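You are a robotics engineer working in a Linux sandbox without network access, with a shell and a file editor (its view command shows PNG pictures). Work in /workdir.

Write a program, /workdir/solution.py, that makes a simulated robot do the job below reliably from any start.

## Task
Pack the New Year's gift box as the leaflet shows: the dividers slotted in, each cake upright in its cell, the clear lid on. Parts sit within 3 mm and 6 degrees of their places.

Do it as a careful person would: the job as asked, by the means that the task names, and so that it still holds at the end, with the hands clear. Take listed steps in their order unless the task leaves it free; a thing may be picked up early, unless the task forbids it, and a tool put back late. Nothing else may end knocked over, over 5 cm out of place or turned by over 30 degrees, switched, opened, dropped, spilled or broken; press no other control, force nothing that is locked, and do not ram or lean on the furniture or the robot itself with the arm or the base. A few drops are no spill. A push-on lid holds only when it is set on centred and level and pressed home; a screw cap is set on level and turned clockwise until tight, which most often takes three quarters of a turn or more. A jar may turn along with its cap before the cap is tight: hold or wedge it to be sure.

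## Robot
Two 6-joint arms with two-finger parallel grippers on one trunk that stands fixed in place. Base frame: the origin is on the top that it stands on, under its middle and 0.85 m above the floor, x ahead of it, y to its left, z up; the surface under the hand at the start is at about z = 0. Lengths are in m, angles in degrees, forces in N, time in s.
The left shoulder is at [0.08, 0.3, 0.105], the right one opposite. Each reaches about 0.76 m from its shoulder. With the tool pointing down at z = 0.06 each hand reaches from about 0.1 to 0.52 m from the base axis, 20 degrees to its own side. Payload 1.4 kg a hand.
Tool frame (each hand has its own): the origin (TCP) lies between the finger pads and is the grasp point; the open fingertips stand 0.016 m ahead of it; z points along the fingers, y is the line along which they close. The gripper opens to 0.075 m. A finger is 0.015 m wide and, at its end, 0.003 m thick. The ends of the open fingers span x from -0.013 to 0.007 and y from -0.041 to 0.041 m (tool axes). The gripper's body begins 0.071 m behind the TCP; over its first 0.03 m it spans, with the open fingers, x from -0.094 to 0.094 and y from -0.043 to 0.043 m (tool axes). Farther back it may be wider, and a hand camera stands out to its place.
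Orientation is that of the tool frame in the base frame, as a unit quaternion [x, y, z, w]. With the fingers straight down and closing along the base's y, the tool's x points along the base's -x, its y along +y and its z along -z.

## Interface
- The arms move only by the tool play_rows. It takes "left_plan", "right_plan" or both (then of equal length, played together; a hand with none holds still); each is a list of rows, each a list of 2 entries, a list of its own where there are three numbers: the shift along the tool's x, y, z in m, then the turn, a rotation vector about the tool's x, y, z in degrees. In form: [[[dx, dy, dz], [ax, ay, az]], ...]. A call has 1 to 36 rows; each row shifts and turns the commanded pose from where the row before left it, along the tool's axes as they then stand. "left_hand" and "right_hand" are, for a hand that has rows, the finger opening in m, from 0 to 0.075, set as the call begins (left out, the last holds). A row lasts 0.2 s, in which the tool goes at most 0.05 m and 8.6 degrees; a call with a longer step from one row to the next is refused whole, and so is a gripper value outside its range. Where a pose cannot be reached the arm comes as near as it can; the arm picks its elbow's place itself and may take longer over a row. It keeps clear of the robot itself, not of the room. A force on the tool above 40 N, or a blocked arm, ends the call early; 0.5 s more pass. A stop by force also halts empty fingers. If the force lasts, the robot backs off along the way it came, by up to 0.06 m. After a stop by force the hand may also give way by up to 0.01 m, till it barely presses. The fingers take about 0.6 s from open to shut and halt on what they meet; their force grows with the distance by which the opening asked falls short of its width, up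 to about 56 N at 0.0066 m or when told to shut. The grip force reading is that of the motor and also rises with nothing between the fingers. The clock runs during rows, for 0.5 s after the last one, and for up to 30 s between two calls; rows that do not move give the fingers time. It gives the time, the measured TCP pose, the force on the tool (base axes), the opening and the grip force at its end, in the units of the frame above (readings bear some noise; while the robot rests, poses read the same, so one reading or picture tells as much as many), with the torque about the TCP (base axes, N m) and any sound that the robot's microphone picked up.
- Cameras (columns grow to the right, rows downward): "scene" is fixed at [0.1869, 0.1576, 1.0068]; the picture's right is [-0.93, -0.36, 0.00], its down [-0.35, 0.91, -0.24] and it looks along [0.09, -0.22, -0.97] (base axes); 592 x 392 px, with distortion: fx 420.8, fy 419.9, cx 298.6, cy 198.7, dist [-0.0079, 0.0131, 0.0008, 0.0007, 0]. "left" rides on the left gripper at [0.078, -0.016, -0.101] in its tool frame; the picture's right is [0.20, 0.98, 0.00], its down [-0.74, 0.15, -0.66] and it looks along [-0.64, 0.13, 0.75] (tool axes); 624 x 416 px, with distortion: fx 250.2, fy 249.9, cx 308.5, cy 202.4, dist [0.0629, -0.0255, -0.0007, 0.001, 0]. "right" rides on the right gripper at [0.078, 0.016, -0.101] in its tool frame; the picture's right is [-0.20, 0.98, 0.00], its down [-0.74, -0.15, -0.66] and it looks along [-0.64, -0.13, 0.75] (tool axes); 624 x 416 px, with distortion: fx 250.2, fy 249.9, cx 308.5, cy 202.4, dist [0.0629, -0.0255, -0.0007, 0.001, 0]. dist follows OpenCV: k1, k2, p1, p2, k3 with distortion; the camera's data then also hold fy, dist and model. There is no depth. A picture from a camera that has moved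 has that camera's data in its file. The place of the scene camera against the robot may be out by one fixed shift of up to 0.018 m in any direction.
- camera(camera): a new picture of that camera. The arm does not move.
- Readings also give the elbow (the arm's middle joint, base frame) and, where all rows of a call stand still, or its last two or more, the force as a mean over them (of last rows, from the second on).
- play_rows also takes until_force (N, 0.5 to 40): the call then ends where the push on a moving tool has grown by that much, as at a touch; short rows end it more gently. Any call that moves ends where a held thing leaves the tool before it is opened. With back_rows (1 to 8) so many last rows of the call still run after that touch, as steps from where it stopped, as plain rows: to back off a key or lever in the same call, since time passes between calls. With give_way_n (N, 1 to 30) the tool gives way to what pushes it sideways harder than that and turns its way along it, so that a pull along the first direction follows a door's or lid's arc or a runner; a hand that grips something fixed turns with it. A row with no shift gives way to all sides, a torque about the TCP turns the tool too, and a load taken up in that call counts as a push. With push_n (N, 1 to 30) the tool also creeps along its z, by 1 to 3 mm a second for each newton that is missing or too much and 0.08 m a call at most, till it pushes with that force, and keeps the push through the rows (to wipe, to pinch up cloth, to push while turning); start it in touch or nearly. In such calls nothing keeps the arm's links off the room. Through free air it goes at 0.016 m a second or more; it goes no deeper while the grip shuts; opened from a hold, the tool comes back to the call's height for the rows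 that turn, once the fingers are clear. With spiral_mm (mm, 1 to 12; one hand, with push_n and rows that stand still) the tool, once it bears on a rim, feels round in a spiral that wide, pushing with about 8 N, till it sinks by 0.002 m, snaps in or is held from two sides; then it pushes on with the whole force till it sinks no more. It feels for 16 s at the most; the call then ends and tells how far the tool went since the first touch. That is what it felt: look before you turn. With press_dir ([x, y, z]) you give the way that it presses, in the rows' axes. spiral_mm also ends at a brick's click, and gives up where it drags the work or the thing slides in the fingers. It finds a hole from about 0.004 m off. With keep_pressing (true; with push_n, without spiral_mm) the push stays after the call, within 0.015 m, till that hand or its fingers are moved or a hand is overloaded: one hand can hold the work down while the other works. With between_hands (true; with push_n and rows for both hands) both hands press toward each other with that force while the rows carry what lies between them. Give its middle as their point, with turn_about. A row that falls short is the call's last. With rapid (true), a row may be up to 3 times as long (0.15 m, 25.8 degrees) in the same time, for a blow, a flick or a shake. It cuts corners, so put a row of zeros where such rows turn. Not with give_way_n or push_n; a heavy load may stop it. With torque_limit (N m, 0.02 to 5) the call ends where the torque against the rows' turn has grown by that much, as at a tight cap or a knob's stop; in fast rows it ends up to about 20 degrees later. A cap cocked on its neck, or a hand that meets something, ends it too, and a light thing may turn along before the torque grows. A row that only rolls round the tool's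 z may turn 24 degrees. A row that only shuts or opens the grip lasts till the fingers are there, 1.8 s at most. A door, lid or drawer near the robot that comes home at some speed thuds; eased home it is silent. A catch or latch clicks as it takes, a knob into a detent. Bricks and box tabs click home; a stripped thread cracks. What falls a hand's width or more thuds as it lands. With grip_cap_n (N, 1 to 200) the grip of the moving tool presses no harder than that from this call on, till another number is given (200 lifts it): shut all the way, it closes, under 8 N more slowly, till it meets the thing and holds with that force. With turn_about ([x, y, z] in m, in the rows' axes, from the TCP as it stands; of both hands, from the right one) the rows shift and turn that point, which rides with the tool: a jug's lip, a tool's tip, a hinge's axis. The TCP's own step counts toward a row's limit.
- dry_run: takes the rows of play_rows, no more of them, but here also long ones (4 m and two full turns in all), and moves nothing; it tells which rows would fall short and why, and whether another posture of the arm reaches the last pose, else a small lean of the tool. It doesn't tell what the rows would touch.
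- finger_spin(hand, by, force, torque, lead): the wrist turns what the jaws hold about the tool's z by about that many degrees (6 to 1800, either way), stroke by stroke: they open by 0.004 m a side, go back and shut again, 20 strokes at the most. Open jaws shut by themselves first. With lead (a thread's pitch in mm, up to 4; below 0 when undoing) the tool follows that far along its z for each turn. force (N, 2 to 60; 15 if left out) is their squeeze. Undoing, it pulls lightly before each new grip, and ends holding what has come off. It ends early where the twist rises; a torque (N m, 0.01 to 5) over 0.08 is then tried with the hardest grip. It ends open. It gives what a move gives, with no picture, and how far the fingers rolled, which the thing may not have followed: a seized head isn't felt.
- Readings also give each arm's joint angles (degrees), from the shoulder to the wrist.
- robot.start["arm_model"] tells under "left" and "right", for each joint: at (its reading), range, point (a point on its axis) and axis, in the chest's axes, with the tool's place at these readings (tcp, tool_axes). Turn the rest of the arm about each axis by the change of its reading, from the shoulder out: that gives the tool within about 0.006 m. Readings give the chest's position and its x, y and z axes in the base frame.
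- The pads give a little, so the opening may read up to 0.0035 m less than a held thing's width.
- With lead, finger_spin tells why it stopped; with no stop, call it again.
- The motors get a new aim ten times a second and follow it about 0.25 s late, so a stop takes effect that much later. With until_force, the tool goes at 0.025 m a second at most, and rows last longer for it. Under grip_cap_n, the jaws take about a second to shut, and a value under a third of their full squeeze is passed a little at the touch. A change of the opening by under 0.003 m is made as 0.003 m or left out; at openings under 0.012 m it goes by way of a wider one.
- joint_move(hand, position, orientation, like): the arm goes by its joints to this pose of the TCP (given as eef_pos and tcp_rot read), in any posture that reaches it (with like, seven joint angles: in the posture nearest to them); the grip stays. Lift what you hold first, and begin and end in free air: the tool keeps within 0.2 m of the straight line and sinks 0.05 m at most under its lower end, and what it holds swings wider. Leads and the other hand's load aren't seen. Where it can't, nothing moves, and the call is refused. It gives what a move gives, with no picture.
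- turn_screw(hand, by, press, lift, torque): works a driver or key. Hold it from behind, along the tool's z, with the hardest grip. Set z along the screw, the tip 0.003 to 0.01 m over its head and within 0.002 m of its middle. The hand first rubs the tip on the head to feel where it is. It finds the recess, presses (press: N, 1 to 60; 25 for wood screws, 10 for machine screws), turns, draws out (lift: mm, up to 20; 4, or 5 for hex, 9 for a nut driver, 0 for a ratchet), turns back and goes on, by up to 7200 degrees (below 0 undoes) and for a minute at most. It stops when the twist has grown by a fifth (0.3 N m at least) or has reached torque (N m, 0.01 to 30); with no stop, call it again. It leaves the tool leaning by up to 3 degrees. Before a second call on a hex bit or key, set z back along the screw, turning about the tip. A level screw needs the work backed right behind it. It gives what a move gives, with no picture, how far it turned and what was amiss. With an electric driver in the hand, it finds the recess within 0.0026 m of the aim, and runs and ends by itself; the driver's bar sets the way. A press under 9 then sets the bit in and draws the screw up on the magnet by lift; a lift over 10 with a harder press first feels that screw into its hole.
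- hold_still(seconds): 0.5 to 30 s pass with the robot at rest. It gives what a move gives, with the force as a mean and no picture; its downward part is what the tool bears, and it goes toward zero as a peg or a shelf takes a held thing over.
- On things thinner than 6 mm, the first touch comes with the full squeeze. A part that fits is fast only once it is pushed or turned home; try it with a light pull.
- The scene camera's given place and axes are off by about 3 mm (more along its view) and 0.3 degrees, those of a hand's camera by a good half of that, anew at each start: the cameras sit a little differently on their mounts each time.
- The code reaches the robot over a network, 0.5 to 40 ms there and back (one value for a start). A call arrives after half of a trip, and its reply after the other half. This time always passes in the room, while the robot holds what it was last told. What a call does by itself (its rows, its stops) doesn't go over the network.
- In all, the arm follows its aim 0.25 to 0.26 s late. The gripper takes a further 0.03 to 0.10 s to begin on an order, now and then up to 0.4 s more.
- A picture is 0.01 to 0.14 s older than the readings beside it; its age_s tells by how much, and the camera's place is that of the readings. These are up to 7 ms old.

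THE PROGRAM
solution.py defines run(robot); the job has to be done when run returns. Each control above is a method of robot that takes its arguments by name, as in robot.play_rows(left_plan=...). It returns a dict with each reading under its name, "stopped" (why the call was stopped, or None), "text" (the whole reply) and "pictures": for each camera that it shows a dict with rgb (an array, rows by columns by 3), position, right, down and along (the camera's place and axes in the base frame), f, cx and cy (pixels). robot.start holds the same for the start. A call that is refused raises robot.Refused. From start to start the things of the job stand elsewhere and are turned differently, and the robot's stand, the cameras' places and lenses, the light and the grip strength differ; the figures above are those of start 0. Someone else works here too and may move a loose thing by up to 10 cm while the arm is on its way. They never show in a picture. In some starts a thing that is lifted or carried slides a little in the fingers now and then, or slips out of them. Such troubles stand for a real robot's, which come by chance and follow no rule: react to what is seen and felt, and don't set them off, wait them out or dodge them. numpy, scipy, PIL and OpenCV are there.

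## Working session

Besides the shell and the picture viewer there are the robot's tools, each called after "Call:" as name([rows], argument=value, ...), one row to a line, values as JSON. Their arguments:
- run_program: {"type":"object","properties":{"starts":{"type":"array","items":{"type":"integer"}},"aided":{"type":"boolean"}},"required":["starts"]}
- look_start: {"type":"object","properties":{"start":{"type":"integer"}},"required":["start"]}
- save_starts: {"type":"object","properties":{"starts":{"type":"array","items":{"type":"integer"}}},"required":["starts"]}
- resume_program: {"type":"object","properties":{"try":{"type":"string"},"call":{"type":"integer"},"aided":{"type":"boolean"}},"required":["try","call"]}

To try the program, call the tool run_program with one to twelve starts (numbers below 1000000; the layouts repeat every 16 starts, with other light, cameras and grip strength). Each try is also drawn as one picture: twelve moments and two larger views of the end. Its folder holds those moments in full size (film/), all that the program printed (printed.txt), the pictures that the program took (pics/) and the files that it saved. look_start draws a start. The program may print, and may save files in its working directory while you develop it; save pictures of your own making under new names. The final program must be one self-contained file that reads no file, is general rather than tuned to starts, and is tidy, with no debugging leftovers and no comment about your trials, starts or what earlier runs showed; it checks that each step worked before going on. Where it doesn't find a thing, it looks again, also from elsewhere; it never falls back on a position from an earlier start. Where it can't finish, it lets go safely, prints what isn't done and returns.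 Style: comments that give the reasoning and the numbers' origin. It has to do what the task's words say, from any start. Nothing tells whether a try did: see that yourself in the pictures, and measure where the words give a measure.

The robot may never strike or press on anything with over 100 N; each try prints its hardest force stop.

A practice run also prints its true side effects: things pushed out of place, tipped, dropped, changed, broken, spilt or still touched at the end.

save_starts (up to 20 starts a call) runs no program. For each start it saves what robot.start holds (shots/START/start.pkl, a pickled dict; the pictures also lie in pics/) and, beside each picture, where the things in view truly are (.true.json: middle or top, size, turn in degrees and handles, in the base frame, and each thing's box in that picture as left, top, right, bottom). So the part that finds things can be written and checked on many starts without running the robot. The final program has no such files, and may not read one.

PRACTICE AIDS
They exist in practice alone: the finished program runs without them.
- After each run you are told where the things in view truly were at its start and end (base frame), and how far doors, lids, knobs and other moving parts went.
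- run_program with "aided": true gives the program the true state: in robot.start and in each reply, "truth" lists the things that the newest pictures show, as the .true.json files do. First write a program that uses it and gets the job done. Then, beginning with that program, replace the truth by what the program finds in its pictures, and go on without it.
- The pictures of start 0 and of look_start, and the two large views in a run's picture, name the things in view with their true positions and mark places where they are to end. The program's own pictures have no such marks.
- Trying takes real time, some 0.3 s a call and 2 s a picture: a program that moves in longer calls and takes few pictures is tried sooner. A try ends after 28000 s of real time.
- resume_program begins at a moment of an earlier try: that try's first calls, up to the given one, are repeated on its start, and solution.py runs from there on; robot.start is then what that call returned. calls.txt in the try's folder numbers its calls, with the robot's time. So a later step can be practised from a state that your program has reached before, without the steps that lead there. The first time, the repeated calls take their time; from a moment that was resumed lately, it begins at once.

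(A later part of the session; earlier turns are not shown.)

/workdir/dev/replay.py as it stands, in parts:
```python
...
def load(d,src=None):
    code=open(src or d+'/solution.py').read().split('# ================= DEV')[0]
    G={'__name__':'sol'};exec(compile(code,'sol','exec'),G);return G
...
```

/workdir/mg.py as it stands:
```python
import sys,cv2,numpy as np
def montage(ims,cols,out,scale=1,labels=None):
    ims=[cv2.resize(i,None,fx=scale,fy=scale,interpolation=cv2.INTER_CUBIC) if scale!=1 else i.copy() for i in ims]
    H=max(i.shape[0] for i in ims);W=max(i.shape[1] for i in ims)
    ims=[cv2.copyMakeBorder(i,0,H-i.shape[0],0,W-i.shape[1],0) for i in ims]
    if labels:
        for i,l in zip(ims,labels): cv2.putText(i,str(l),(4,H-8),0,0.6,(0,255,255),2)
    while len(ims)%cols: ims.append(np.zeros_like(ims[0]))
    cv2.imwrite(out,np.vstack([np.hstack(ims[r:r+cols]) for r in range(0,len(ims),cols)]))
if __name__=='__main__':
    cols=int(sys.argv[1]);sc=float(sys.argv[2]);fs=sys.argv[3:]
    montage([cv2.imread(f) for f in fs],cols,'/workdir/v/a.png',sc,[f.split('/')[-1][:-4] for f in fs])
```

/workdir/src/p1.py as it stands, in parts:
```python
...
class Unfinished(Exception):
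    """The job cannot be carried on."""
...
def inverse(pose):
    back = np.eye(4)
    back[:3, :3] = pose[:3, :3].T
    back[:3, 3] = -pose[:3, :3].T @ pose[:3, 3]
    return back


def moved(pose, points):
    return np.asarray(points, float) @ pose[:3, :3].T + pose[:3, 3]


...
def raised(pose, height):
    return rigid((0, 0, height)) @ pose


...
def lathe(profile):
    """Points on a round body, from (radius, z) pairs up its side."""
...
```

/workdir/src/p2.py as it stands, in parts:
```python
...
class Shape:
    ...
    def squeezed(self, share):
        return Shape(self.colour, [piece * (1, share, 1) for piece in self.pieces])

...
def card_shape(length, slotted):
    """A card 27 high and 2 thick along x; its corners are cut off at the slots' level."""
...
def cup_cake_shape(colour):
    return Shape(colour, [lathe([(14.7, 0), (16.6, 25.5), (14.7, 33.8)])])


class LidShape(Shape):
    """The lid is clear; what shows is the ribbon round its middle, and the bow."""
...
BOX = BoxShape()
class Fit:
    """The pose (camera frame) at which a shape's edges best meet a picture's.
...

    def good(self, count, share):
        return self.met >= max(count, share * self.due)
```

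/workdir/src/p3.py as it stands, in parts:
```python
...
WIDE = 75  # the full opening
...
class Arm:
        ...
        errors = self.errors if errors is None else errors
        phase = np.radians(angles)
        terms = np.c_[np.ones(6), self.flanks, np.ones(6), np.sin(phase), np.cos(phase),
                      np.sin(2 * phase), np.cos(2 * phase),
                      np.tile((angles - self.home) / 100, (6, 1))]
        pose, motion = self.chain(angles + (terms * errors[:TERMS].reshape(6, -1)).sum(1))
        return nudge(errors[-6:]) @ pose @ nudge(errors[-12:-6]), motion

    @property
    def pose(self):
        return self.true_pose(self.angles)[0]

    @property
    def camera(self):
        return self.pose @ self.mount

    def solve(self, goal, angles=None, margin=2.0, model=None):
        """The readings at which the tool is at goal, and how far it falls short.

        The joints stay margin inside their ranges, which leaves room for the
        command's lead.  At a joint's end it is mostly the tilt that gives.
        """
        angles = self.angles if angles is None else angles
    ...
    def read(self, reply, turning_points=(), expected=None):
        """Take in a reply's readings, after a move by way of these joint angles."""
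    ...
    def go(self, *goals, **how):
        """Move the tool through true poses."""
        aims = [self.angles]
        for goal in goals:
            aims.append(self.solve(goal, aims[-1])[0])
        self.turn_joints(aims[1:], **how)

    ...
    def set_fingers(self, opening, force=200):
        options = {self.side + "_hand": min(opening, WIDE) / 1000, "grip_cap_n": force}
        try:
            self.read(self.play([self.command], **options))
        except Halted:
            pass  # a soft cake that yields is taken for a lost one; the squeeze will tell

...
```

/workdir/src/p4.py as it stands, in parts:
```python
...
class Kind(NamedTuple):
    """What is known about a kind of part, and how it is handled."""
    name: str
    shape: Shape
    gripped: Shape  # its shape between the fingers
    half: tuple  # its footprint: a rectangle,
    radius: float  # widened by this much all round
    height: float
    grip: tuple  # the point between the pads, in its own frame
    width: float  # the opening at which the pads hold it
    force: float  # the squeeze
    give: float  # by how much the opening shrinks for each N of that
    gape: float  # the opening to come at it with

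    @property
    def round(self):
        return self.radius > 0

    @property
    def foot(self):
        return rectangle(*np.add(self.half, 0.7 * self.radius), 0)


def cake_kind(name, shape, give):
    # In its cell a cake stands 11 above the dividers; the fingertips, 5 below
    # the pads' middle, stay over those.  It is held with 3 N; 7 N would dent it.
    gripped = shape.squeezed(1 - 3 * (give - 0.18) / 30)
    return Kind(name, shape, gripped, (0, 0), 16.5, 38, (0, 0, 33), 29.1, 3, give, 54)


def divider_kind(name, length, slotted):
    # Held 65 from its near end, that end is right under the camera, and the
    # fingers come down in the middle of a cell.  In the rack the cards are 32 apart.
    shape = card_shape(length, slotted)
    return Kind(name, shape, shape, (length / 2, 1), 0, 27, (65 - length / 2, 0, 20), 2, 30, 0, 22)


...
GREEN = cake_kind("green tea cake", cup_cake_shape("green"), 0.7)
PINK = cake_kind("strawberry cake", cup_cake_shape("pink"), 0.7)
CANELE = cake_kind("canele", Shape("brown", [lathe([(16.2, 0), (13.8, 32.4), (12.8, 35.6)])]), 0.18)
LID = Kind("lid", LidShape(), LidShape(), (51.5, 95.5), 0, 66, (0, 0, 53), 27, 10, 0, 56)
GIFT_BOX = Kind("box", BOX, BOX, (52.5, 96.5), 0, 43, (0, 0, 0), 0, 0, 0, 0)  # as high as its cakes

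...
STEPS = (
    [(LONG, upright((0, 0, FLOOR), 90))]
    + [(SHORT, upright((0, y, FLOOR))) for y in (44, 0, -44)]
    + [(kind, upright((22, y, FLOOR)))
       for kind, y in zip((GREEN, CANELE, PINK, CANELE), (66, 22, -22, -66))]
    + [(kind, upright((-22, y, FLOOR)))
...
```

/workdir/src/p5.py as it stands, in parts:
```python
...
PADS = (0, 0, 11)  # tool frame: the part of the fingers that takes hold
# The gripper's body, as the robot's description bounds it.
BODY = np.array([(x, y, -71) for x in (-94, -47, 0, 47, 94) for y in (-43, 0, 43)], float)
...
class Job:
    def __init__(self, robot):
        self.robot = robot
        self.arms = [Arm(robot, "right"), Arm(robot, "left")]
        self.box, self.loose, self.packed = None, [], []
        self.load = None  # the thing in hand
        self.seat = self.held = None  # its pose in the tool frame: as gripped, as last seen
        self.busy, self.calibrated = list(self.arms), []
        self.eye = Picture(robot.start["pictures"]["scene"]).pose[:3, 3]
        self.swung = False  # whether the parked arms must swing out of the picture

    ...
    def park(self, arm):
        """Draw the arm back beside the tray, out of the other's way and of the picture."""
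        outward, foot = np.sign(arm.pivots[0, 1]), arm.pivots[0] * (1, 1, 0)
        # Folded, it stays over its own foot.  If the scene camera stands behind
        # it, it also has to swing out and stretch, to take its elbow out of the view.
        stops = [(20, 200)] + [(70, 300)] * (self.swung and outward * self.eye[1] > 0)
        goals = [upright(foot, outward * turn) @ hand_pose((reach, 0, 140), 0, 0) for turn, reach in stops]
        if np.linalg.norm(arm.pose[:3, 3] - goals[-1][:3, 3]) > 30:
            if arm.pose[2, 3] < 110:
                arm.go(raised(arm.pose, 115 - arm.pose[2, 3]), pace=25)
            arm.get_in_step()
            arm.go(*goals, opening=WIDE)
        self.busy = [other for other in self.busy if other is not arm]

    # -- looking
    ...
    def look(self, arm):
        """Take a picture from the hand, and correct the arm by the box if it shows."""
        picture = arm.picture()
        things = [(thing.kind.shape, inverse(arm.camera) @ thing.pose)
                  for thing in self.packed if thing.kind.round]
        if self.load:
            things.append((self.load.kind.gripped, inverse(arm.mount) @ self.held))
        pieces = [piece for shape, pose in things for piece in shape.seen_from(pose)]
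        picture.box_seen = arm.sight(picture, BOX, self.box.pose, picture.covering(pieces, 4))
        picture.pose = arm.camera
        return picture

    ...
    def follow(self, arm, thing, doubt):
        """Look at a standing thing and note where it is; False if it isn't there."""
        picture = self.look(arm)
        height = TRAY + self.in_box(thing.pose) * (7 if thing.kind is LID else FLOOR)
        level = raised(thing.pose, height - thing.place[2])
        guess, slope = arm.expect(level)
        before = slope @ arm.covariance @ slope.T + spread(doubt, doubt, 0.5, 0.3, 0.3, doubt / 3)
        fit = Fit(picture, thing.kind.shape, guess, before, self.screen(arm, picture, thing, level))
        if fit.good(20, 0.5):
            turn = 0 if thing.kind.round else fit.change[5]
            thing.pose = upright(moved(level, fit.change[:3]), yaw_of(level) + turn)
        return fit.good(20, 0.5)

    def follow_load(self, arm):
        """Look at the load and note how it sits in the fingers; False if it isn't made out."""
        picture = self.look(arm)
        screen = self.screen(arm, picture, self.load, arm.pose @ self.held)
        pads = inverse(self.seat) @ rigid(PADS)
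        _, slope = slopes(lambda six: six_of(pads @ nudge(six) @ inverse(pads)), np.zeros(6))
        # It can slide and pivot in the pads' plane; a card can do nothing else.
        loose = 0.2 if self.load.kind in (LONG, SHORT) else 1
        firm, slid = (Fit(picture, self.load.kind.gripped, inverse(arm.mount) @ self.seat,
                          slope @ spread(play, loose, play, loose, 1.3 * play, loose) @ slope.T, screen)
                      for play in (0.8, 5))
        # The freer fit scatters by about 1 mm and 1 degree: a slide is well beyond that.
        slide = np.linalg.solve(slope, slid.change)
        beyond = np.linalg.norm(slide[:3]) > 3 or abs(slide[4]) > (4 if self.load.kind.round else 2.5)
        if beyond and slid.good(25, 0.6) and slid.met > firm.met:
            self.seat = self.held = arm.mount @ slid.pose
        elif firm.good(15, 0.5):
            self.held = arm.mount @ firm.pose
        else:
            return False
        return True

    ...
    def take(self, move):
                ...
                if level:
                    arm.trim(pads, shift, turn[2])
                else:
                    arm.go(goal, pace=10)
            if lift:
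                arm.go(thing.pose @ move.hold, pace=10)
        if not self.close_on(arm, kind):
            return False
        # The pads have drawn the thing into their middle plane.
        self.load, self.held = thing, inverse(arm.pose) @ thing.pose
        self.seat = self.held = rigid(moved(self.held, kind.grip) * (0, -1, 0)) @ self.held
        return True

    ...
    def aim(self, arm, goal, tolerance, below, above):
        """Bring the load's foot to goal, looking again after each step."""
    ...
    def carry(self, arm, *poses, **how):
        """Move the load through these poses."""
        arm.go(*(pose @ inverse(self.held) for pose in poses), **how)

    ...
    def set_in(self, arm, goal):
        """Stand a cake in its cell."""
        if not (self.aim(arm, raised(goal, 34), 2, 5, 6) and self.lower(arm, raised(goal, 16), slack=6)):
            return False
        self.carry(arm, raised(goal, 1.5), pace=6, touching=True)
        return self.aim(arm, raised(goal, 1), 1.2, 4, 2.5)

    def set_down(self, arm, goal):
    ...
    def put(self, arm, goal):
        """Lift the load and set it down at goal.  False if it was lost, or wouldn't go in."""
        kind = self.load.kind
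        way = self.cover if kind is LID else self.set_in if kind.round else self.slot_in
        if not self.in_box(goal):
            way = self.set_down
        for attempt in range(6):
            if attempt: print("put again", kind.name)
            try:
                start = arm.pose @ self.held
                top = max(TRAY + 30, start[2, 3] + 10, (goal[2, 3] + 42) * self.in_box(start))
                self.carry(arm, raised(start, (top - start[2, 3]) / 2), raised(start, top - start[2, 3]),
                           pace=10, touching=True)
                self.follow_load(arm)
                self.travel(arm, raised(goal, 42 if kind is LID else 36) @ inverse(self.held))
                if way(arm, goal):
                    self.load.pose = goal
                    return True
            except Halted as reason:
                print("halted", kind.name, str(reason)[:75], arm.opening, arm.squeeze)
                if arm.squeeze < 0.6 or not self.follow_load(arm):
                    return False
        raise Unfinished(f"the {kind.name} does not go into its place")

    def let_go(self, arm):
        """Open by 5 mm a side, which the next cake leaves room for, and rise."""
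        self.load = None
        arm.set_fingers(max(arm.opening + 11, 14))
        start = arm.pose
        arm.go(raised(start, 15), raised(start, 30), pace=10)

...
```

```bash
cd /workdir && python3 - <<'E'
import pickle,glob
seen=set()
for f in sorted(glob.glob('/workdir/runs/01*/log.pkl')):
    s,log=pickle.load(open(f,'rb'))
    for i,(n,k,r) in enumerate(log):
        if r.get('stopped'):
            print(f[14:-8],i+1,r['stopped'][:400],{a:b for a,b in k.items() if 'plan' not in a},r['left_opening'],r['left_grip_force'],r['right_opening'],r['right_grip_force'])
s,log=pickle.load(open('/workdir/runs/014_start0/log.pkl','rb'))
print(log[286][2]['text'][:900])
E
sed -n 300,364p /tmp/t0.txt
```

```text
011_start0 115 stopped in row 1 (right hand): the held thing left the tool; the commanded pose is now the measured one {'right_hand': 0.028811764705882353, 'grip_cap_n': 4} 0.075 0.1 0.03 0.6
011_start0 129 stopped in row 1 (right hand): the held thing left the tool; the commanded pose is now the measured one {'right_hand': 0.028811764705882353, 'grip_cap_n': 4} 0.075 0.2 0.0291 0.0
011_start19 131 stopped in row 1 (right hand): the held thing left the tool; the commanded pose is now the measured one {'right_hand': 0.028811764705882353, 'grip_cap_n': 4} 0.075 0.1 0.0297 0.0
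011_start19 146 stopped in row 1 (right hand): the held thing left the tool; the commanded pose is now the measured one {} 0.075 0.0 0.0297 0.5
011_start19 160 stopped in row 1 (right hand): the held thing left the tool; the commanded pose is now the measured one {'right_hand': 0.028811764705882353, 'grip_cap_n': 4} 0.075 0.1 0.0267 7.0
011_start19 174 stopped in row 1 (right hand): the held thing left the tool; the commanded pose is now the measured one {'right_hand': 0.028811764705882353, 'grip_cap_n': 4} 0.075 0.1 0.0267 6.5
011_start19 188 stopped in row 1 (right hand): the held thing left the tool; the commanded pose is now the measured one {'right_hand': 0.028811764705882353, 'grip_cap_n': 4} 0.075 0.0 0.0267 7.0
011_start19 204 stopped in row 1 (right hand): the held thing left the tool; the commanded pose is now the measured one {'right_hand': 0.028811764705882353, 'grip_cap_n': 4} 0.075 0.1 0.03 0.7
011_start19 219 stopped in row 1 (right hand): the held thing left the tool; the commanded pose is now the measured one {} 0.075 0.0 0.03 0.8
011_start19 234 stopped in row 1 (right hand): the held thing left the tool; the commanded pose is now the measured one {} 0.075 0.0 0.0267 6.5
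011_start8 139 stopped in row 1 (left hand): the held thing left the tool; the commanded pose is now the measured one {} 0.0284 0.0 0.0749 0.1
013_start19 27 stopped in row 1 (left hand): the held thing left the tool; the commanded pose is now the measured one {'left_hand': 0.031} 0.0294 2.0 0.075 0.1
013_start19 32 stopped in row 1 (left hand): the held thing left the tool; the commanded pose is now the measured one {'left_hand': 0.030600000000000002} 0.0306 1.7 0.075 0.1
013_start19 37 stopped in row 1 (left hand): the held thing left the tool; the commanded pose is now the measured one {'left_hand': 0.0302} 0.0291 2.6 0.075 0.1
013_start19 42 stopped in row 1 (left hand): the held thing left the tool; the commanded pose is now the measured one {'left_hand': 0.029800000000000004} 0.0291 2.9 0.075 0.1
013_start19 48 stopped in row 1 (left hand): the held thing left the tool; the commanded pose is now the measured one {} 0.0294 2.4 0.075 0.0
013_start19 52 stopped in row 1 (left hand): the held thing left the tool; the commanded pose is now the measured one {'left_hand': 0.02900000000000001} 0.0291 2.4 0.075 0.0
013_start19 57 stopped in row 1 (left hand): the held thing left the tool; the commanded pose is now the measured one {'left_hand': 0.028600000000000007} 0.0279 4.4 0.075 0.1
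013_start19 79 stopped in row 1 (left hand): the held thing left the tool; the commanded pose is now the measured one {'left_hand': 0.0314} 0.0312 0.9 0.075 0.0
013_start19 81 stopped in row 1 (left hand): the held thing left the tool; the commanded pose is now the measured one {'left_hand': 0.031} 0.0294 1.7 0.075 0.0
013_start19 86 stopped in row 1 (left hand): the held thing left the tool; the commanded pose is now the measured one {'left_hand': 0.030600000000000002} 0.0306 1.1 0.075 0.1
013_start19 91 stopped in row 1 (left hand): the held thing left the tool; the commanded pose is now the measured one {'left_hand': 0.0302} 0.0291 2.3 0.075 0.0
013_start19 96 stopped in row 1 (left hand): the held thing left the tool; the commanded pose is now the measured one {'left_hand': 0.029800000000000004} 0.0288 2.9 0.075 0.1
013_start19 101 stopped in row 1 (left hand): the held thing left the tool; the commanded pose is now the measured one {'left_hand': 0.029400000000000006} 0.0288 2.9 0.075 0.1
013_start8 45 stopped in row 1 (left hand): the held thing left the tool; the commanded pose is now the measured one {'left_hand': 0.028600000000000007} 0.0287 0.9 0.0749 0.1
013_start8 50 stopped in row 1 (left hand): the held thing left the tool; the commanded pose is now the measured one {'left_hand': 0.02820000000000001} 0.0271 2.1 0.0749 0.1
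013_start8 86 stopped in row 1 (left hand): the held thing left the tool; the commanded pose is now the measured one {'left_hand': 0.029800000000000004} 0.0297 1.6 0.0749 0.0
013_start8 91 stopped in row 1 (left hand): the held thing left the tool; the commanded pose is now the measured one {'left_hand': 0.029400000000000006} 0.0277 2.7 0.0749 0.0
013_start8 101 stopped in row 1 (left hand): the held thing left the tool; the commanded pose is now the measured one {'left_hand': 0.028600000000000007} 0.0287 2.2 0.0749 0.1
013_start8 106 stopped in row 1 (left hand): the held thing left the tool; the commanded pose is now the measured one {'left_hand': 0.02820000000000001} 0.0274 3.5 0.0749 0.1
014_start0 119 stopped in row 1 (right hand): the held thing left the tool; the commanded pose is now the measured one {'right_hand': 0.0291, 'grip_cap_n': 200} 0.075 0.1 0.0291 2.6
014_start0 177 stopped in row 1 (right hand): the held thing left the tool; the commanded pose is now the measured one {'right_hand': 0.02798, 'grip_cap_n': 200} 0.075 0.2 0.0272 4.5
014_start0 286 stopped in row 1 (left hand): the held thing left the tool; the commanded pose is now the measured one {} 0.0286 1.4 0.075 0.1
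014_start19 181 stopped in row 1 (right hand): the held thing left the tool; the commanded pose is now the measured one {'right_hand': 0.0291, 'grip_cap_n': 200} 0.075 0.1 0.0288 3.1
014_start8 141 stopped in row 1 (left hand): the held thing left the tool; the commanded pose is now the measured one {'left_hand': 0.028120000000000003, 'grip_cap_n': 200} 0.0281 2.9 0.0746 0.0
014_start8 202 stopped in row 1 (right hand): the held thing left the tool; the commanded pose is now the measured one {'right_hand': 0.0291, 'grip_cap_n': 200} 0.0749 0.0 0.029 2.0
014_start8 238 stopped in row 1 (right hand): the held thing left the tool; the commanded pose is now the measured one {'right_hand': 0.028050000000000002, 'grip_cap_n': 200} 0.0749 0.0 0.0271 4.4
014_start8 275 stopped in row 1 (right hand): the held thing left the tool; the commanded pose is now the measured one {'right_hand': 0.0291, 'grip_cap_n': 200} 0.0749 0.1 0.0294 2.1
taken
230 go l z121 miss [5.4 4.8 -0.7 0.6 1 -0.7]
232 go l z88 miss [-7 2.8 0.1 -0.1 -0.8 -0.1]
233 thing True [29.4 318.9 -1.1 0 0 -19.1] T [30.8 323.8 0 ] tilt 0 0/0 67/90
234 go l z71 miss [-6.3 2.9 -0.1 -0.2 -0.4 -0 ]
235 thing True [30.9 319 -1.3 0 0 -19.1] T [30.8 323.8 0 ] tilt 0 0/0 54/71
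237 thing True [31.3 319.2 -1.2 0 0 -19.1] T [30.8 323.8 0 ] tilt 0 0/10 53/71
238 go l z71 miss [-6.5 1.1 -2.9 0.1 -0.6 -0 ]
239 thing True [30.1 318.6 -0.8 0 0 -19.1] T [30.8 323.8 0 ] tilt 0 0/0 56/74
240 go l z71 miss [-4.1 2.4 -0.3 -0.1 -0.4 -0 ]
241 thing True [30.6 319.3 -0.9 0 0 -19.1] T [30.8 323.8 0 ] tilt 0 0/0 56/71
243 go l z55 miss [-2.1 -0.1 2.3 0.1 0.3 -0.2]
244 thing True [30.9 319.3 -1.8 0 0 -19.1] T [30.8 323.8 0 ] tilt 0 0/0 41/65
246 thing True [32.5 318.8 -0.8 0 0 -19.1] T [30.8 323.8 0 ] tilt 0 0/0 46/63
247 go l z55 miss [-0.4 0 1.9 0 0.2 0.1]
248 thing True [31.6 318.8 -1 0 0 -19.1] T [30.8 323.8 0 ] tilt 0 0/0 48/65
249 fingers (32.7,) 33.0 0.0
250 fingers (29.1,) 29.1 1.2
251 fingers (32.376,) 32.2 0.0
252 fingers (28.776,) 29.1 0.6
253 fingers (31.944000000000003,) 32.2 0.1
254 fingers (28.344,) 28.6 2.7
254 > put left 
255 go l z85 miss [-7.6 0.2 -3.1 -0 -0.9 0 ]
256 load True box [39 316.6 35.4 -0.5 -1.2 -19.1] held [10.9 -0.8 41.8] T [37.4 321 36 ] tilt 1 5/12 40/50 42/50
257 go l z110 miss [-7.4 0.4 -2.8 -0.1 -1 -0 ]
258 go l z110 miss [-4.2 3.3 -1.9 -0.4 -0.6 0.2]
258 > set_in left 
258 > aim left 
259 load True box [-17.5 66.3 58.6 0.6 -0.6 -53.7] held [10.9 -0.2 42 ] T [-21.4 65.9 59 ] tilt 2 122/127 40/62 41/62
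260 go l z93 miss [-4 1.4 -2.4 0.1 -0.6 -0.1]
261 load True box [-21 64.3 43.7 -0.3 -4.5 -53.4] held [11.2 -0.6 39.8] T [-22.6 62.5 42 ] tilt 1 119/131 31/45 35/45
262 go l z91 miss [-5 1.7 -3.2 -0.3 -0.8 -0.1]
263 load True box [-18.6 63.4 43.2 0 -0.6 -53.4] held [11.3 -0.8 39.4] T [-19.3 61.2 40 ] tilt 5 124/131 35/43 36/42
265 load True box [-20.3 64 47.4 -0.3 -0.6 -53.4] held [11.4 -0.6 39.6] T [-21.7 62.7 43 ] tilt 5 123/131 37/44 35/44
266 go l z91 miss [-3.6 2.4 -3.4 -0.3 -0.7 -0.3]
267 load True box [-18.1 64.8 42.8 0.2 -0.6 -53.3] held [11.3 -0.7 39.4] T [-18.5 62.4 39 ] tilt 5 124/131 33/41 36/41
269 load True box [-22 67.1 45.7 -0.1 0.4 -53.3] held [11.3 -0.8 39.4] T [-23.3 65.4 42 ] tilt 6 124/130 35/43 36/43
270 go l z91 miss [-1.7 0.9 -1 0.1 -0.4 -0.3]
271 load True box [-21.2 64.4 40.3 -0.3 -0.4 -53.4] held [11.3 -0.8 39.4] T [-21.4 61.8 37 ] tilt 5 125/129 36/44 36/44
272 go l z73 miss [-2.9 1.5 -2.2 -0.2 -0.5 -0.2]
273 load True box [-19.1 64.8 23.3 0.5 -0.6 -53.3] held [11.1 -0.8 39.5] T [-18.5 62.4 20 ] tilt 5 111/124 29/40 35/40
274 go l z58 miss [-2.7 0.9 -2.4 -0.1 -0.5 0.4]
274 > aim left 
275 load False box [-20.7 64.5 9.1 0.2 -0.4 -54.2] held [11.1 -0.8 39.5] T [-19.5 62.2 7 ] tilt 4 107/113 13/21 15/38
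276 go l z58 miss [-2.6 4.5 -2.3 -0.2 -0.5 -0.4]
277 load False box [-17.3 66.6 9.1 0.1 -0.5 -53.1] held [11.1 -0.8 39.5] T [-17 64.8 7 ] tilt 4 111/117 13/25 15/28
278 go l z58 miss [-2.1 2.7 -3 -0 -0.5 -0.3]
279 load True box [-18.3 65.7 9.5 -0.3 -0.8 -53.2] held [10.9 -0.8 39.6] T [-17.8 63.6 7 ] tilt 3 110/115 15/28 16/36
280 go l z58 miss [0.4 2.8 -2 -0.6 0.1 -0.1]
281 load False box [-20.1 69.1 7.9 0.6 0.1 -53.3] held [10.9 -0.8 39.6] T [-19.4 66.3 6 ] tilt 2 106/110 8/12 8/12
283 load False box [-20 64.8 8.8 -0.1 -0.5 -53.5] held [10.9 -0.8 39.6] T [-18.5 62.4 7 ] tilt 2 106/111 8/21 22/36
284 go l z58 miss [-1.5 0.6 -0.6 0 -0.2 -0 ]
285 load False box [-20.8 64.4 7.5 -0 -0.4 -53.6] held [10.9 -0.8 39.6] T [-19.5 62.2 6 ] tilt 3 110/112 9/19 20/37
halted canele stopped in row 1 (left hand): the held thing left the tool; the commanded p 28.6 1.4
287 load False box [-22.1 66.4 7.2 -0.1 0 -53.6] held [10.9 -0.8 39.6] T [-20.9 63.9 6 ] tilt 3 105/110 11/13 10/12
287 < put False
failed canele True
288 fingers (39.6,) 39.5 0.0
289 go l z89 miss [-2.3 0.3 0.2 -0.1 -0.8 0 ]
289 > survey canele
289 > park right
289 > park left
290 go l z115 miss [-2.5 0.3 -1.2 -0 -1 0 ]
292 go l z151 miss [8.1 -2.1 2.1 0.1 0.8 -1.1]
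293 > park right
```

```bash
cd /workdir && python3 - <<'E'
def sub(f,a,b):
    s=open('src/'+f).read();assert s.count(a)==1,(f,a,s.count(a));open('src/'+f,'w').write(s.replace(a,b))
sub('p2.py',"lathe([(14.7, 0), (16.6, 25.5), (14.7, 33.8)])","lathe([(14.75, 0), (16.8, 25), (14.8, 33.9)])")
sub('p4.py',"lathe([(16.2, 0), (13.8, 32.4), (12.8, 35.6)])","lathe([(16.3, 0), (14.2, 31.3), (12.7, 36)])")
sub('p4.py',"    gripped: Shape  # its shape between the fingers\n","")
sub('p4.py',"""    gripped = shape.squeezed(1 - 3 * (give - 0.18) / 30)
    return Kind(name, shape, gripped, (0, 0)""","""    return Kind(name, shape, (0, 0)""")
sub('p4.py',"""    shape = card_shape(length, slotted)
    return Kind(name, shape, shape, (length""","""    return Kind(name, card_shape(length, slotted), (length""")
sub('p4.py',"LidShape(), LidShape(),","LidShape(),")
sub('p4.py',"BOX, BOX,","BOX,")
sub('p5.py',"""        self.seat = self.held = None  # its pose in the tool frame: as gripped, as last seen
""","""        self.gripped = None  # its shape between the fingers
        self.seat = self.held = None  # its pose in the tool frame: as gripped, as last seen
""")
sub('p5.py',"things.append((self.load.kind.gripped,","things.append((self.gripped,")
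sub('p5.py',"Fit(picture, self.load.kind.gripped,","Fit(picture, self.gripped,")
sub('p5.py',"""        stops = [(20, 200)] + [(70, 300)] * (self.swung and outward * self.eye[1] > 0)
""","""        stops = [(20, 200), (70, 300)] if self.swung and outward * self.eye[1] > 0 else [(20, 200)]
""")
sub('p5.py',"""            arm.go(*goals, opening=WIDE)
""","""            arm.go(*goals, opening=WIDE)
        arm.in_step = False  # a halt of the other arm resets this one's command too
""")
sub('p5.py',"""        if beyond and slid.good(25, 0.6) and slid.met > firm.met:""","""        if beyond and slid.good(25, 0.65) and slid.share > firm.share + 0.2:""")
sub('p2.py',"""    def good(self, count, share):
        return self.met >= max(count, share * self.due)
""","""    @property
    def share(self):
        return self.met / max(self.due, 1)

    def good(self, count, share):
        return self.met >= count and self.share >= share
""")
sub('p5.py',"""        # The pads have drawn the thing into their middle plane.
""","""        # A cup cake, 31.5 wide at the pads, is squeezed narrower from top to foot.
        self.gripped = kind.shape.squeezed(arm.opening / 31.5) if kind in (GREEN, PINK) else kind.shape
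        # The pads have drawn the thing into their middle plane.
""")
sub('p5.py',"""        self.carry(arm, raised(goal, 1.5), pace=6, touching=True)
        return self.aim(arm, raised(goal, 1), 1.2, 4, 2.5)
""","""        # Fingers that open against the dividers, 27 high, take the box up with
        # them.  So the tips stay above those, even if the cake has to drop by 4.
        tips = moved(inverse(self.held), TIPS)[:, 2].min()
        goal = raised(goal, np.clip(29.5 - tips, 1.5, 4))
        self.carry(arm, goal, pace=6, touching=True)
        return self.aim(arm, goal, 1.2, 2.2, 2.5)
""")
sub('p5.py',"""# The gripper's body, as""","""TIPS = np.array([(7, 0, 16), (-7, 0, 14)])  # the corners of their ends
# The gripper's body, as""")
sub('p5.py',"""                if arm.squeeze < 0.6 or not self.follow_load(arm):""","""                if arm.squeeze < 0.5:""")
sub('p5.py',"""        \"\"\"Open by 5 mm a side, which the next cake leaves room for, and rise.\"\"\"
        self.load = None
        arm.set_fingers(max(arm.opening + 11, 14))
""","""        \"\"\"Open by 4 or 5 mm a side, which the next cake leaves room for, and rise.\"\"\"
        self.load = None
        arm.set_fingers(max(arm.opening + 9, 14))
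""")
sub('p5.py',"""        if fit.good(20, 0.5):
            turn""","""        if fit.good(20, 0.45):
            turn""")
sub('p5.py',"return fit.good(20, 0.5)","return fit.good(20, 0.45)")
E
cat > build.sh <<'E'
#!/bin/sh
# build.sh [final | HOOK]
cd /workdir/src; cat p1.py p2.py p3.py p4.py p5.py > ../solution.py
[ -f "../dev/hook_$1.py" ] && cat "../dev/hook_$1.py" >> ../solution.py
[ "$1" = final ] || cat log.py >> ../solution.py; python3 -m py_compile ../solution.py
E
cat > dev/hook_lid.py <<'E'


STEPS.insert(0, STEPS.pop())
_step = Job.step
def _once(self, kind, slot):
    _step(self, kind, slot)
    for arm in self.arms: self.park(arm)
    raise Unfinished("lid only")
Job.step = _once
E
sed -i 's/names.update({id(G\[k\].gripped).*/pass/' dev/regress.py
./build.sh lid
```

```text
(no output)
```

Call:
run_program(starts=[0,8,19,7], aided=true)

```text
start 0: the program ran to its end; ended at 53 s after 38 calls; force stops 0; side effects: none; picture: runs/015_start0/film.png
truly, at the start (base frame, m): long divider middle [0.434, -0.23, 0.025], turned -101.0 degrees; short divider middle [0.403, -0.224, 0.025], turned -101.0 degrees; short divider middle [0.371, -0.218, 0.025], turned -101.0 degrees; short divider middle [0.34, -0.211, 0.025], turned -101.0 degrees; green tea cake middle [0.278, 0.082, 0.03], turned -11.0 degrees; canele middle [0.416, 0.119, 0.03], turned -11.0 degrees; strawberry cake middle [0.476, -0.274, 0.03], turned -11.0 degrees; canele middle [0.353, 0.132, 0.03], turned -11.0 degrees; canele middle [0.404, 0.057, 0.03], turned -11.0 degrees; strawberry cake middle [0.29, 0.144, 0.03], turned -11.0 degrees; canele middle [0.341, 0.07, 0.03], turned -11.0 degrees; green tea cake middle [0.492, -0.196, 0.03], turned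 -11.0 degrees; gift box lid middle [0.503, 0.001, 0.044], turned -101.0 degrees; shop scale tare button middle [0.456, 0.25, 0.064], slid to -0.0 (shut 0.0, open 0.002); rusk pouch middle [0.288, -0.405, 0.011], turned -103.0 degrees; gift box middle [0.261, -0.18, 0.025], turned -101.0 degrees
truly, at the end (base frame, m): long divider middle [0.434, -0.23, 0.025], turned -101.0 degrees; short divider middle [0.403, -0.224, 0.025], turned -101.0 degrees; short divider middle [0.371, -0.218, 0.025], turned -101.0 degrees; short divider middle [0.34, -0.211, 0.025], turned -101.0 degrees; green tea cake middle [0.278, 0.082, 0.03], turned -11.0 degrees; canele middle [0.416, 0.119, 0.03], turned -11.0 degrees; strawberry cake middle [0.476, -0.274, 0.03], turned -11.0 degrees; canele middle [0.353, 0.132, 0.03], turned -11.0 degrees; canele middle [0.404, 0.057, 0.03], turned -11.0 degrees; strawberry cake middle [0.29, 0.144, 0.03], turned -11.0 degrees; canele middle [0.341, 0.07, 0.03], turned -11.0 degrees; green tea cake middle [0.492, -0.196, 0.03], turned -11.0 degrees; gift box lid middle [0.263, -0.18, 0.049], turned -101.0 degrees; rusk pouch middle [0.288, -0.405, 0.011], turned -103.0 degrees; rusk pouch middle [0.266, -0.518, 0.011], turned -98.0 degrees; gift box middle [0.261, -0.181, 0.025], turned -101.0 degrees
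truly, parts that move: shop scale tare button slides from 0 (shut) to 2 (open) mm: -0 at the start, -0 to -0 on the way, -0 at the end
lid [1.8 0.9] [1.9 0.9]
Not done: lid only

start 8: the program ran to its end; ended at 55 s after 38 calls; force stops 0; side effects: none; picture: runs/015_start8/film.png
truly, at the start (base frame, m): long divider middle [0.48, -0.06, 0.025], turned -83.0 degrees; short divider middle [0.448, -0.064, 0.025], turned -83.0 degrees; short divider middle [0.417, -0.068, 0.025], turned -83.0 degrees; short divider middle [0.385, -0.072, 0.025], turned -83.0 degrees; green tea cake middle [0.234, 0.188, 0.03], turned 7.0 degrees; canele middle [0.354, 0.266, 0.03], turned 7.0 degrees; strawberry cake middle [0.534, -0.089, 0.03], turned 7.0 degrees; canele middle [0.29, 0.258, 0.03], turned 7.0 degrees; canele middle [0.361, 0.203, 0.03], turned 7.0 degrees; strawberry cake middle [0.226, 0.25, 0.03], turned 7.0 degrees; canele middle [0.298, 0.196, 0.03], turned 7.0 degrees; green tea cake middle [0.524, -0.009, 0.03], turned 7.0 degrees; gift box lid middle [0.473, 0.181, 0.044], turned -83.0 degrees; rusk pouch middle [0.396, -0.272, 0.011], turned -85.0 degrees; shop scale tare button middle [0.35, 0.403, 0.064], slid to -0.0 (shut 0.0, open 0.002); rusk pouch middle [0.41, -0.386, 0.011], turned -80.0 degrees
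truly, at the end (base frame, m): long divider middle [0.48, -0.06, 0.025], turned -83.0 degrees; short divider middle [0.448, -0.064, 0.025], turned -83.0 degrees; short divider middle [0.417, -0.068, 0.025], turned -83.0 degrees; short divider middle [0.385, -0.072, 0.025], turned -83.0 degrees; green tea cake middle [0.234, 0.188, 0.03], turned 7.0 degrees; canele middle [0.354, 0.266, 0.03], turned 7.0 degrees; strawberry cake middle [0.534, -0.089, 0.03], turned 7.0 degrees; canele middle [0.29, 0.258, 0.03], turned 7.0 degrees; canele middle [0.361, 0.203, 0.03], turned 7.0 degrees; strawberry cake middle [0.226, 0.25, 0.03], turned 7.0 degrees; canele middle [0.298, 0.196, 0.03], turned 7.0 degrees; green tea cake middle [0.524, -0.009, 0.03], turned 7.0 degrees; gift box lid middle [0.298, -0.066, 0.049], turned -83.0 degrees; rusk pouch middle [0.41, -0.386, 0.011], turned -80.0 degrees; rusk pouch middle [0.396, -0.272, 0.011], turned -85.0 degrees; shop scale middle [0.485, 0.48, 0.21], turned -83.0 degrees
truly, parts that move: shop scale tare button slides from 0 (shut) to 2 (open) mm: -0 at the start, -0 to -0 on the way, -0 at the end
lid [-0.3  0.7]
Not done: lid only

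start 19: the program ran to its end; ended at 63 s after 46 calls; force stops 0; side effects: none; picture: runs/015_start19/film.png
truly, at the start (base frame, m): long divider middle [0.449, -0.171, 0.025], turned -95.0 degrees; short divider middle [0.417, -0.168, 0.025], turned -95.0 degrees; short divider middle [0.385, -0.165, 0.025], turned -95.0 degrees; short divider middle [0.353, -0.163, 0.025], turned -95.0 degrees; green tea cake middle [0.259, 0.123, 0.03], turned -5.0 degrees; canele middle [0.392, 0.174, 0.03], turned -5.0 degrees; strawberry cake middle [0.495, -0.21, 0.03], turned -5.0 degrees; canele middle [0.328, 0.18, 0.03], turned -5.0 degrees; canele middle [0.387, 0.111, 0.03], turned -5.0 degrees; strawberry cake middle [0.265, 0.185, 0.03], turned -5.0 degrees; canele middle [0.323, 0.117, 0.03], turned -5.0 degrees; green tea cake middle [0.502, -0.13, 0.03], turned -5.0 degrees; gift box lid middle [0.491, 0.066, 0.044], turned -95.0 degrees; shop scale tare button middle [0.417, 0.309, 0.064], slid to -0.0 (shut 0.0, open 0.002); rusk pouch middle [0.323, -0.361, 0.011], turned -97.0 degrees; shop scale middle [0.565, 0.356, 0.21], turned -95.0 degrees
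truly, at the end (base frame, m): long divider middle [0.449, -0.171, 0.025], turned -95.0 degrees; short divider middle [0.417, -0.168, 0.025], turned -95.0 degrees; short divider middle [0.385, -0.165, 0.025], turned -95.0 degrees; short divider middle [0.353, -0.163, 0.025], turned -95.0 degrees; green tea cake middle [0.259, 0.123, 0.03], turned -5.0 degrees; canele middle [0.392, 0.174, 0.03], turned -5.0 degrees; strawberry cake middle [0.495, -0.21, 0.03], turned -5.0 degrees; canele middle [0.328, 0.18, 0.03], turned -5.0 degrees; canele middle [0.387, 0.111, 0.03], turned -5.0 degrees; strawberry cake middle [0.265, 0.185, 0.03], turned -5.0 degrees; canele middle [0.323, 0.117, 0.03], turned -5.0 degrees; green tea cake middle [0.502, -0.13, 0.03], turned -5.0 degrees; gift box lid middle [0.271, -0.139, 0.049], turned -94.0 degrees; rusk pouch middle [0.323, -0.361, 0.011], turned -97.0 degrees; rusk pouch middle [0.313, -0.475, 0.011], turned -92.0 degrees; shop scale tare button middle [0.417, 0.309, 0.064], slid to -0.0 (shut 0.0, open 0.002)
truly, parts that move: shop scale tare button slides from 0 (shut) to 2 (open) mm: -0 at the start, -0 to -0 on the way, -0 at the end
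lid [0.  0.7]
Not done: lid only

start 7: the program ran to its end; ended at 67 s after 47 calls; force stops 0; side effects: none; picture: runs/015_start7/film.png
truly, at the start (base frame, m): long divider middle [0.447, -0.179, 0.025], turned -98.0 degrees; short divider middle [0.416, -0.175, 0.025], turned -98.0 degrees; short divider middle [0.384, -0.17, 0.025], turned -98.0 degrees; short divider middle [0.352, -0.166, 0.025], turned -98.0 degrees; green tea cake middle [0.272, 0.123, 0.03], turned -8.0 degrees; canele middle [0.408, 0.169, 0.03], turned -8.0 degrees; strawberry cake middle [0.492, -0.22, 0.03], turned -8.0 degrees; canele middle [0.344, 0.177, 0.03], turned -8.0 degrees; canele middle [0.399, 0.106, 0.03], turned -8.0 degrees; strawberry cake middle [0.281, 0.186, 0.03], turned -8.0 degrees; canele middle [0.336, 0.115, 0.03], turned -8.0 degrees; green tea cake middle [0.503, -0.141, 0.03], turned -8.0 degrees; gift box lid middle [0.501, 0.056, 0.044], turned -98.0 degrees; shop scale tare button middle [0.439, 0.301, 0.064], slid to -0.0 (shut 0.0, open 0.002); rusk pouch middle [0.313, -0.363, 0.011], turned -100.0 degrees; shop scale middle [0.59, 0.342, 0.21], turned -98.0 degrees
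truly, at the end (base frame, m): long divider middle [0.447, -0.179, 0.025], turned -98.0 degrees; short divider middle [0.416, -0.175, 0.025], turned -98.0 degrees; short divider middle [0.384, -0.17, 0.025], turned -98.0 degrees; short divider middle [0.352, -0.166, 0.025], turned -98.0 degrees; green tea cake middle [0.272, 0.123, 0.03], turned -8.0 degrees; canele middle [0.408, 0.169, 0.03], turned -8.0 degrees; strawberry cake middle [0.492, -0.22, 0.03], turned -8.0 degrees; canele middle [0.344, 0.177, 0.03], turned -8.0 degrees; canele middle [0.399, 0.106, 0.03], turned -8.0 degrees; strawberry cake middle [0.281, 0.186, 0.03], turned -8.0 degrees; canele middle [0.336, 0.115, 0.03], turned -8.0 degrees; green tea cake middle [0.503, -0.141, 0.03], turned -8.0 degrees; gift box lid middle [0.269, -0.141, 0.049], turned -97.0 degrees; shop scale tare button middle [0.439, 0.301, 0.064], slid to -0.0 (shut 0.0, open 0.002); rusk pouch middle [0.297, -0.476, 0.011], turned -95.0 degrees; sealer time dial middle [0.386, -0.589, 0.03], turned to 0.0 degrees (shut 0.0, open 180.0)
truly, parts that move: shop scale tare button slides from 0 (shut) to 2 (open) mm: -0 at the start, -0 to -0 on the way, -0 at the end; sealer time dial turns from 0 (shut) to 180 (open) degrees: 0 at the start, 0 to 0 on the way, 0 at the end
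lid [-1.4 -1.5] [-1.2 -1.5]
Not done: lid only
```

```bash
cd /workdir && python3 dev/replay.py 015_start0 10 100 17 38; python3 dev/replay.py 015_start7 22 100 | cut -c1-150; BOX="(60,0,560,345)" S=0.76 COLS=4 python3 dev/replay.py 015_start0 0 0 12 38 >/dev/null
```

```text
11 go r z116 miss [0.2 0.4 -1.1 0.1 0.1 0.2]
12 thing True [210.7 222.7 4.2 0 0 -0.6] T [203 223.9 0 ] tilt 0 0/0 88/102
13 go r z104 miss [-1.1 -0.5 -1.7 0 -0.2 -0.2]
14 thing True [210.2 221.8 2.9 0 0 -0.4] T [203 223.9 0 ] tilt 0 0/0 94/108
15 go r z79 miss [0 0.7 0.1 -0.2 0.1 -0.1]
16 thing True [211 223 3.7 0 0 -0.4] T [203 223.9 0 ] tilt 0 0/0 84/118
17 fingers (0, 10) 28.8 12.9
17 > put right 
18 go r z105 miss [0.5 0 0.7 -0 0.1 -0 ]
19 load True box [210.6 223.1 28.8 0.1 -0.5 -0.4] held [27.9 -0.1 58.2] T [202 223.7 25 ] tilt 0 0/0 69/89 71/89
20 go r z131 miss [0.4 0.1 1.4 -0 -0.1 -0.1]
21 go r z131 miss [0.6 -0.1 -0.1 0.2 0 -0.1]
21 > cover right 
21 > aim right 
22 load True box [-2.1 -0.6 54.9 -0.1 0.4 0.5] held [27.9 0 58.1] T [-2.6 -2.5 53 ] tilt 0 90/90 69/90 67/88
23 go r z124 miss [1 0.2 -1.6 -0.1 0.3 -0 ]
24 load True box [-1.7 -1.1 49.9 -0.1 0.5 -0.1] held [28.1 -0 57.9] T [-1.6 -2.3 48 ] tilt 0 88/89 64/84 65/84
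26 load True box [-0.8 -0.1 50.4 0.1 0.4 -0.1] held [27.9 -0 57.9] T [-1.6 -2.3 48 ] tilt 1 90/90 69/90 69/88
27 go r z109 miss [-0 -0.1 -0.9 0.1 0.2 0.2]
27 > aim right 
28 load True box [-0.2 -0.4 34.7 -0.1 0.2 -0.1] held [28 0.1 58.1] T [-0.6 -2.2 32 ] tilt 1 103/111 60/77 62/79
29 go r z91 miss [-0.2 1.2 -1.4 -0.2 -0.3 -0.1]
30 load True box [-0.3 1.3 17.8 0.7 -0.2 0.3] held [28 0.2 58.1] T [0 0 14.] tilt 1 110/122 49/69 50/70
31 go r z78 miss [-3.6 1.3 -1.4 -0.2 -0.7 0.2]
32 load True box [1.6 3.1 6.5 0.4 0.2 -0.2] held [28.5 0.5 57.8] T [1.8 1.4 5 ] tilt 0 107/122 46/68 47/72
33 fingers (37.8,) 37.8 0.1
34 go r z111 miss [0.6 0.4 2 -0.1 0.2 -0.2]
34 > sits right 
35 thing True [1.6 1.2 7.1 0 0 -0.1] T [1.8 1.4 5 ] tilt 0 104/133 87/108
36 go r z143 miss [-1 0.1 2 -0.1 -0 -0 ]
37 thing True [1.7 1.2 7.1 0 0 -0.2] T [1.8 1.4 5 ] tilt 0 98/112 68/76
lid [1.8 0.9] [1.9 0.9]
37 > park right
38 go r z151 miss [0.4 0.5 0.2 0.2 0.5 -0 ]
38 > park left
Not done: lid only
22 fingers (0, 10) 28.8 9.5
22 > put left 
23 go l z105 miss [1.5 0.2 2.2 0.1 0.2 -0.1]
24 load True box [200.5 223 27 0 0.3 -0.3] held [29.2 -0.3 57.1] T [198.5 225.8 26 ] tilt 1 0/0 74/95 74/95
25 go l z131 miss [-0.7 0.3 0.2 -0.1 -0.3 0.1]
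26 go l z131 miss [2.9 -0.4 2 -0.1 0.7 0.3]
26 > cover left 
26 > aim left 
27 load True box [-1.8 0.8 51 0.9 0.5 -0.4] held [29.2 -0.3 57.1] T [-2.3 1.7 48 ] tilt 1 89/91 75/95 75/97
29 load True box [-1 0.5 50.5 0.7 0.3 -0.2] held [29.1 -0.4 57.1] T [-1.1 0.9 48 ] tilt 1 92/93 80/96 74/94
30 go l z109 miss [1.8 1.3 1.9 -0.4 0.7 0.1]
30 > aim left 
31 load True box [-0.3 2.2 30.7 0.7 0.3 0.2] held [29.1 -0.3 57.1] T [-0.4 3 28 ] tilt 1 112/119 63/76 63/76
32 go l z109 miss [3 -0.5 1.2 0.1 0.5 0 ]
33 load True box [-2.5 1.5 30.8 0.2 0.5 -0.2] held [29.1 -0.4 57.2] T [-2.3 1.7 29 ] tilt 0 97/111 63/76 64/76
34 go l z109 miss [-3.9 -1 -1.6 0.3 -0.7 -0.2]
35 load True box [2.1 -3.3 38.6 -0.7 -0.6 0.1] held [29 -0.3 57 ] T [1.3 -1.8 35 ] tilt 1 92/100 68/84 69/83
36 go l z109 miss [0.5 0.1 0.1 -0.1 0.2 -0.1]
37 load True box [-0.4 1 34.1 0.2 0.3 0.1] held [29.1 -0.3 57.1] T [-0.3 2 32 ] tilt 0 104/111 63/79 60/78
38 go l z91 miss [1 -0.5 -0.4 0.1 0.2 -0 ]
39 load True box [-0.9 -0.1 15.9 -0.2 0 -0.1] held [28.8 -0.4 57.3] T [-1.1 0.9 14 ] tilt 0 125/132 48/67 52/69
40 go l z78 miss [-0.7 0.4 -3.1 -0.1 -0.2 -0.1]
41 load True box [-0.5 -0.1 6.8 -0.1 0.2 0 ] held [29.1 -0.6 57.1] T [-0.1 1 5 ] tilt 0 115/143 49/72 50/72
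42 fingers (37.8,) 37.8 0.0
43 go l z111 miss [-0.4 -0.2 1.3 0 -0.2 -0.1]
43 > sits left 
44 thing True [-1.2 -1.6 7.3 0 0 0.1] T [-1.7 -2.3 5 ] tilt 0 104/137 91/101
45 go l z144 miss [-2.8 -0.4 -1.9 0.1 -0.4 -0.1]
46 thing True [-1 -1.7 7.1 0 0 0.2] T [-1.7 -2.3 5 ] tilt 0 96/110 65/73
lid [-1.4 -1.5] [-1.2 -1.5]
46 > park right
46 > park left
47 go l z151 miss [1.6 -0.6 -0.3 -0.1 0.3 -0.1]
Not done: lid only
```

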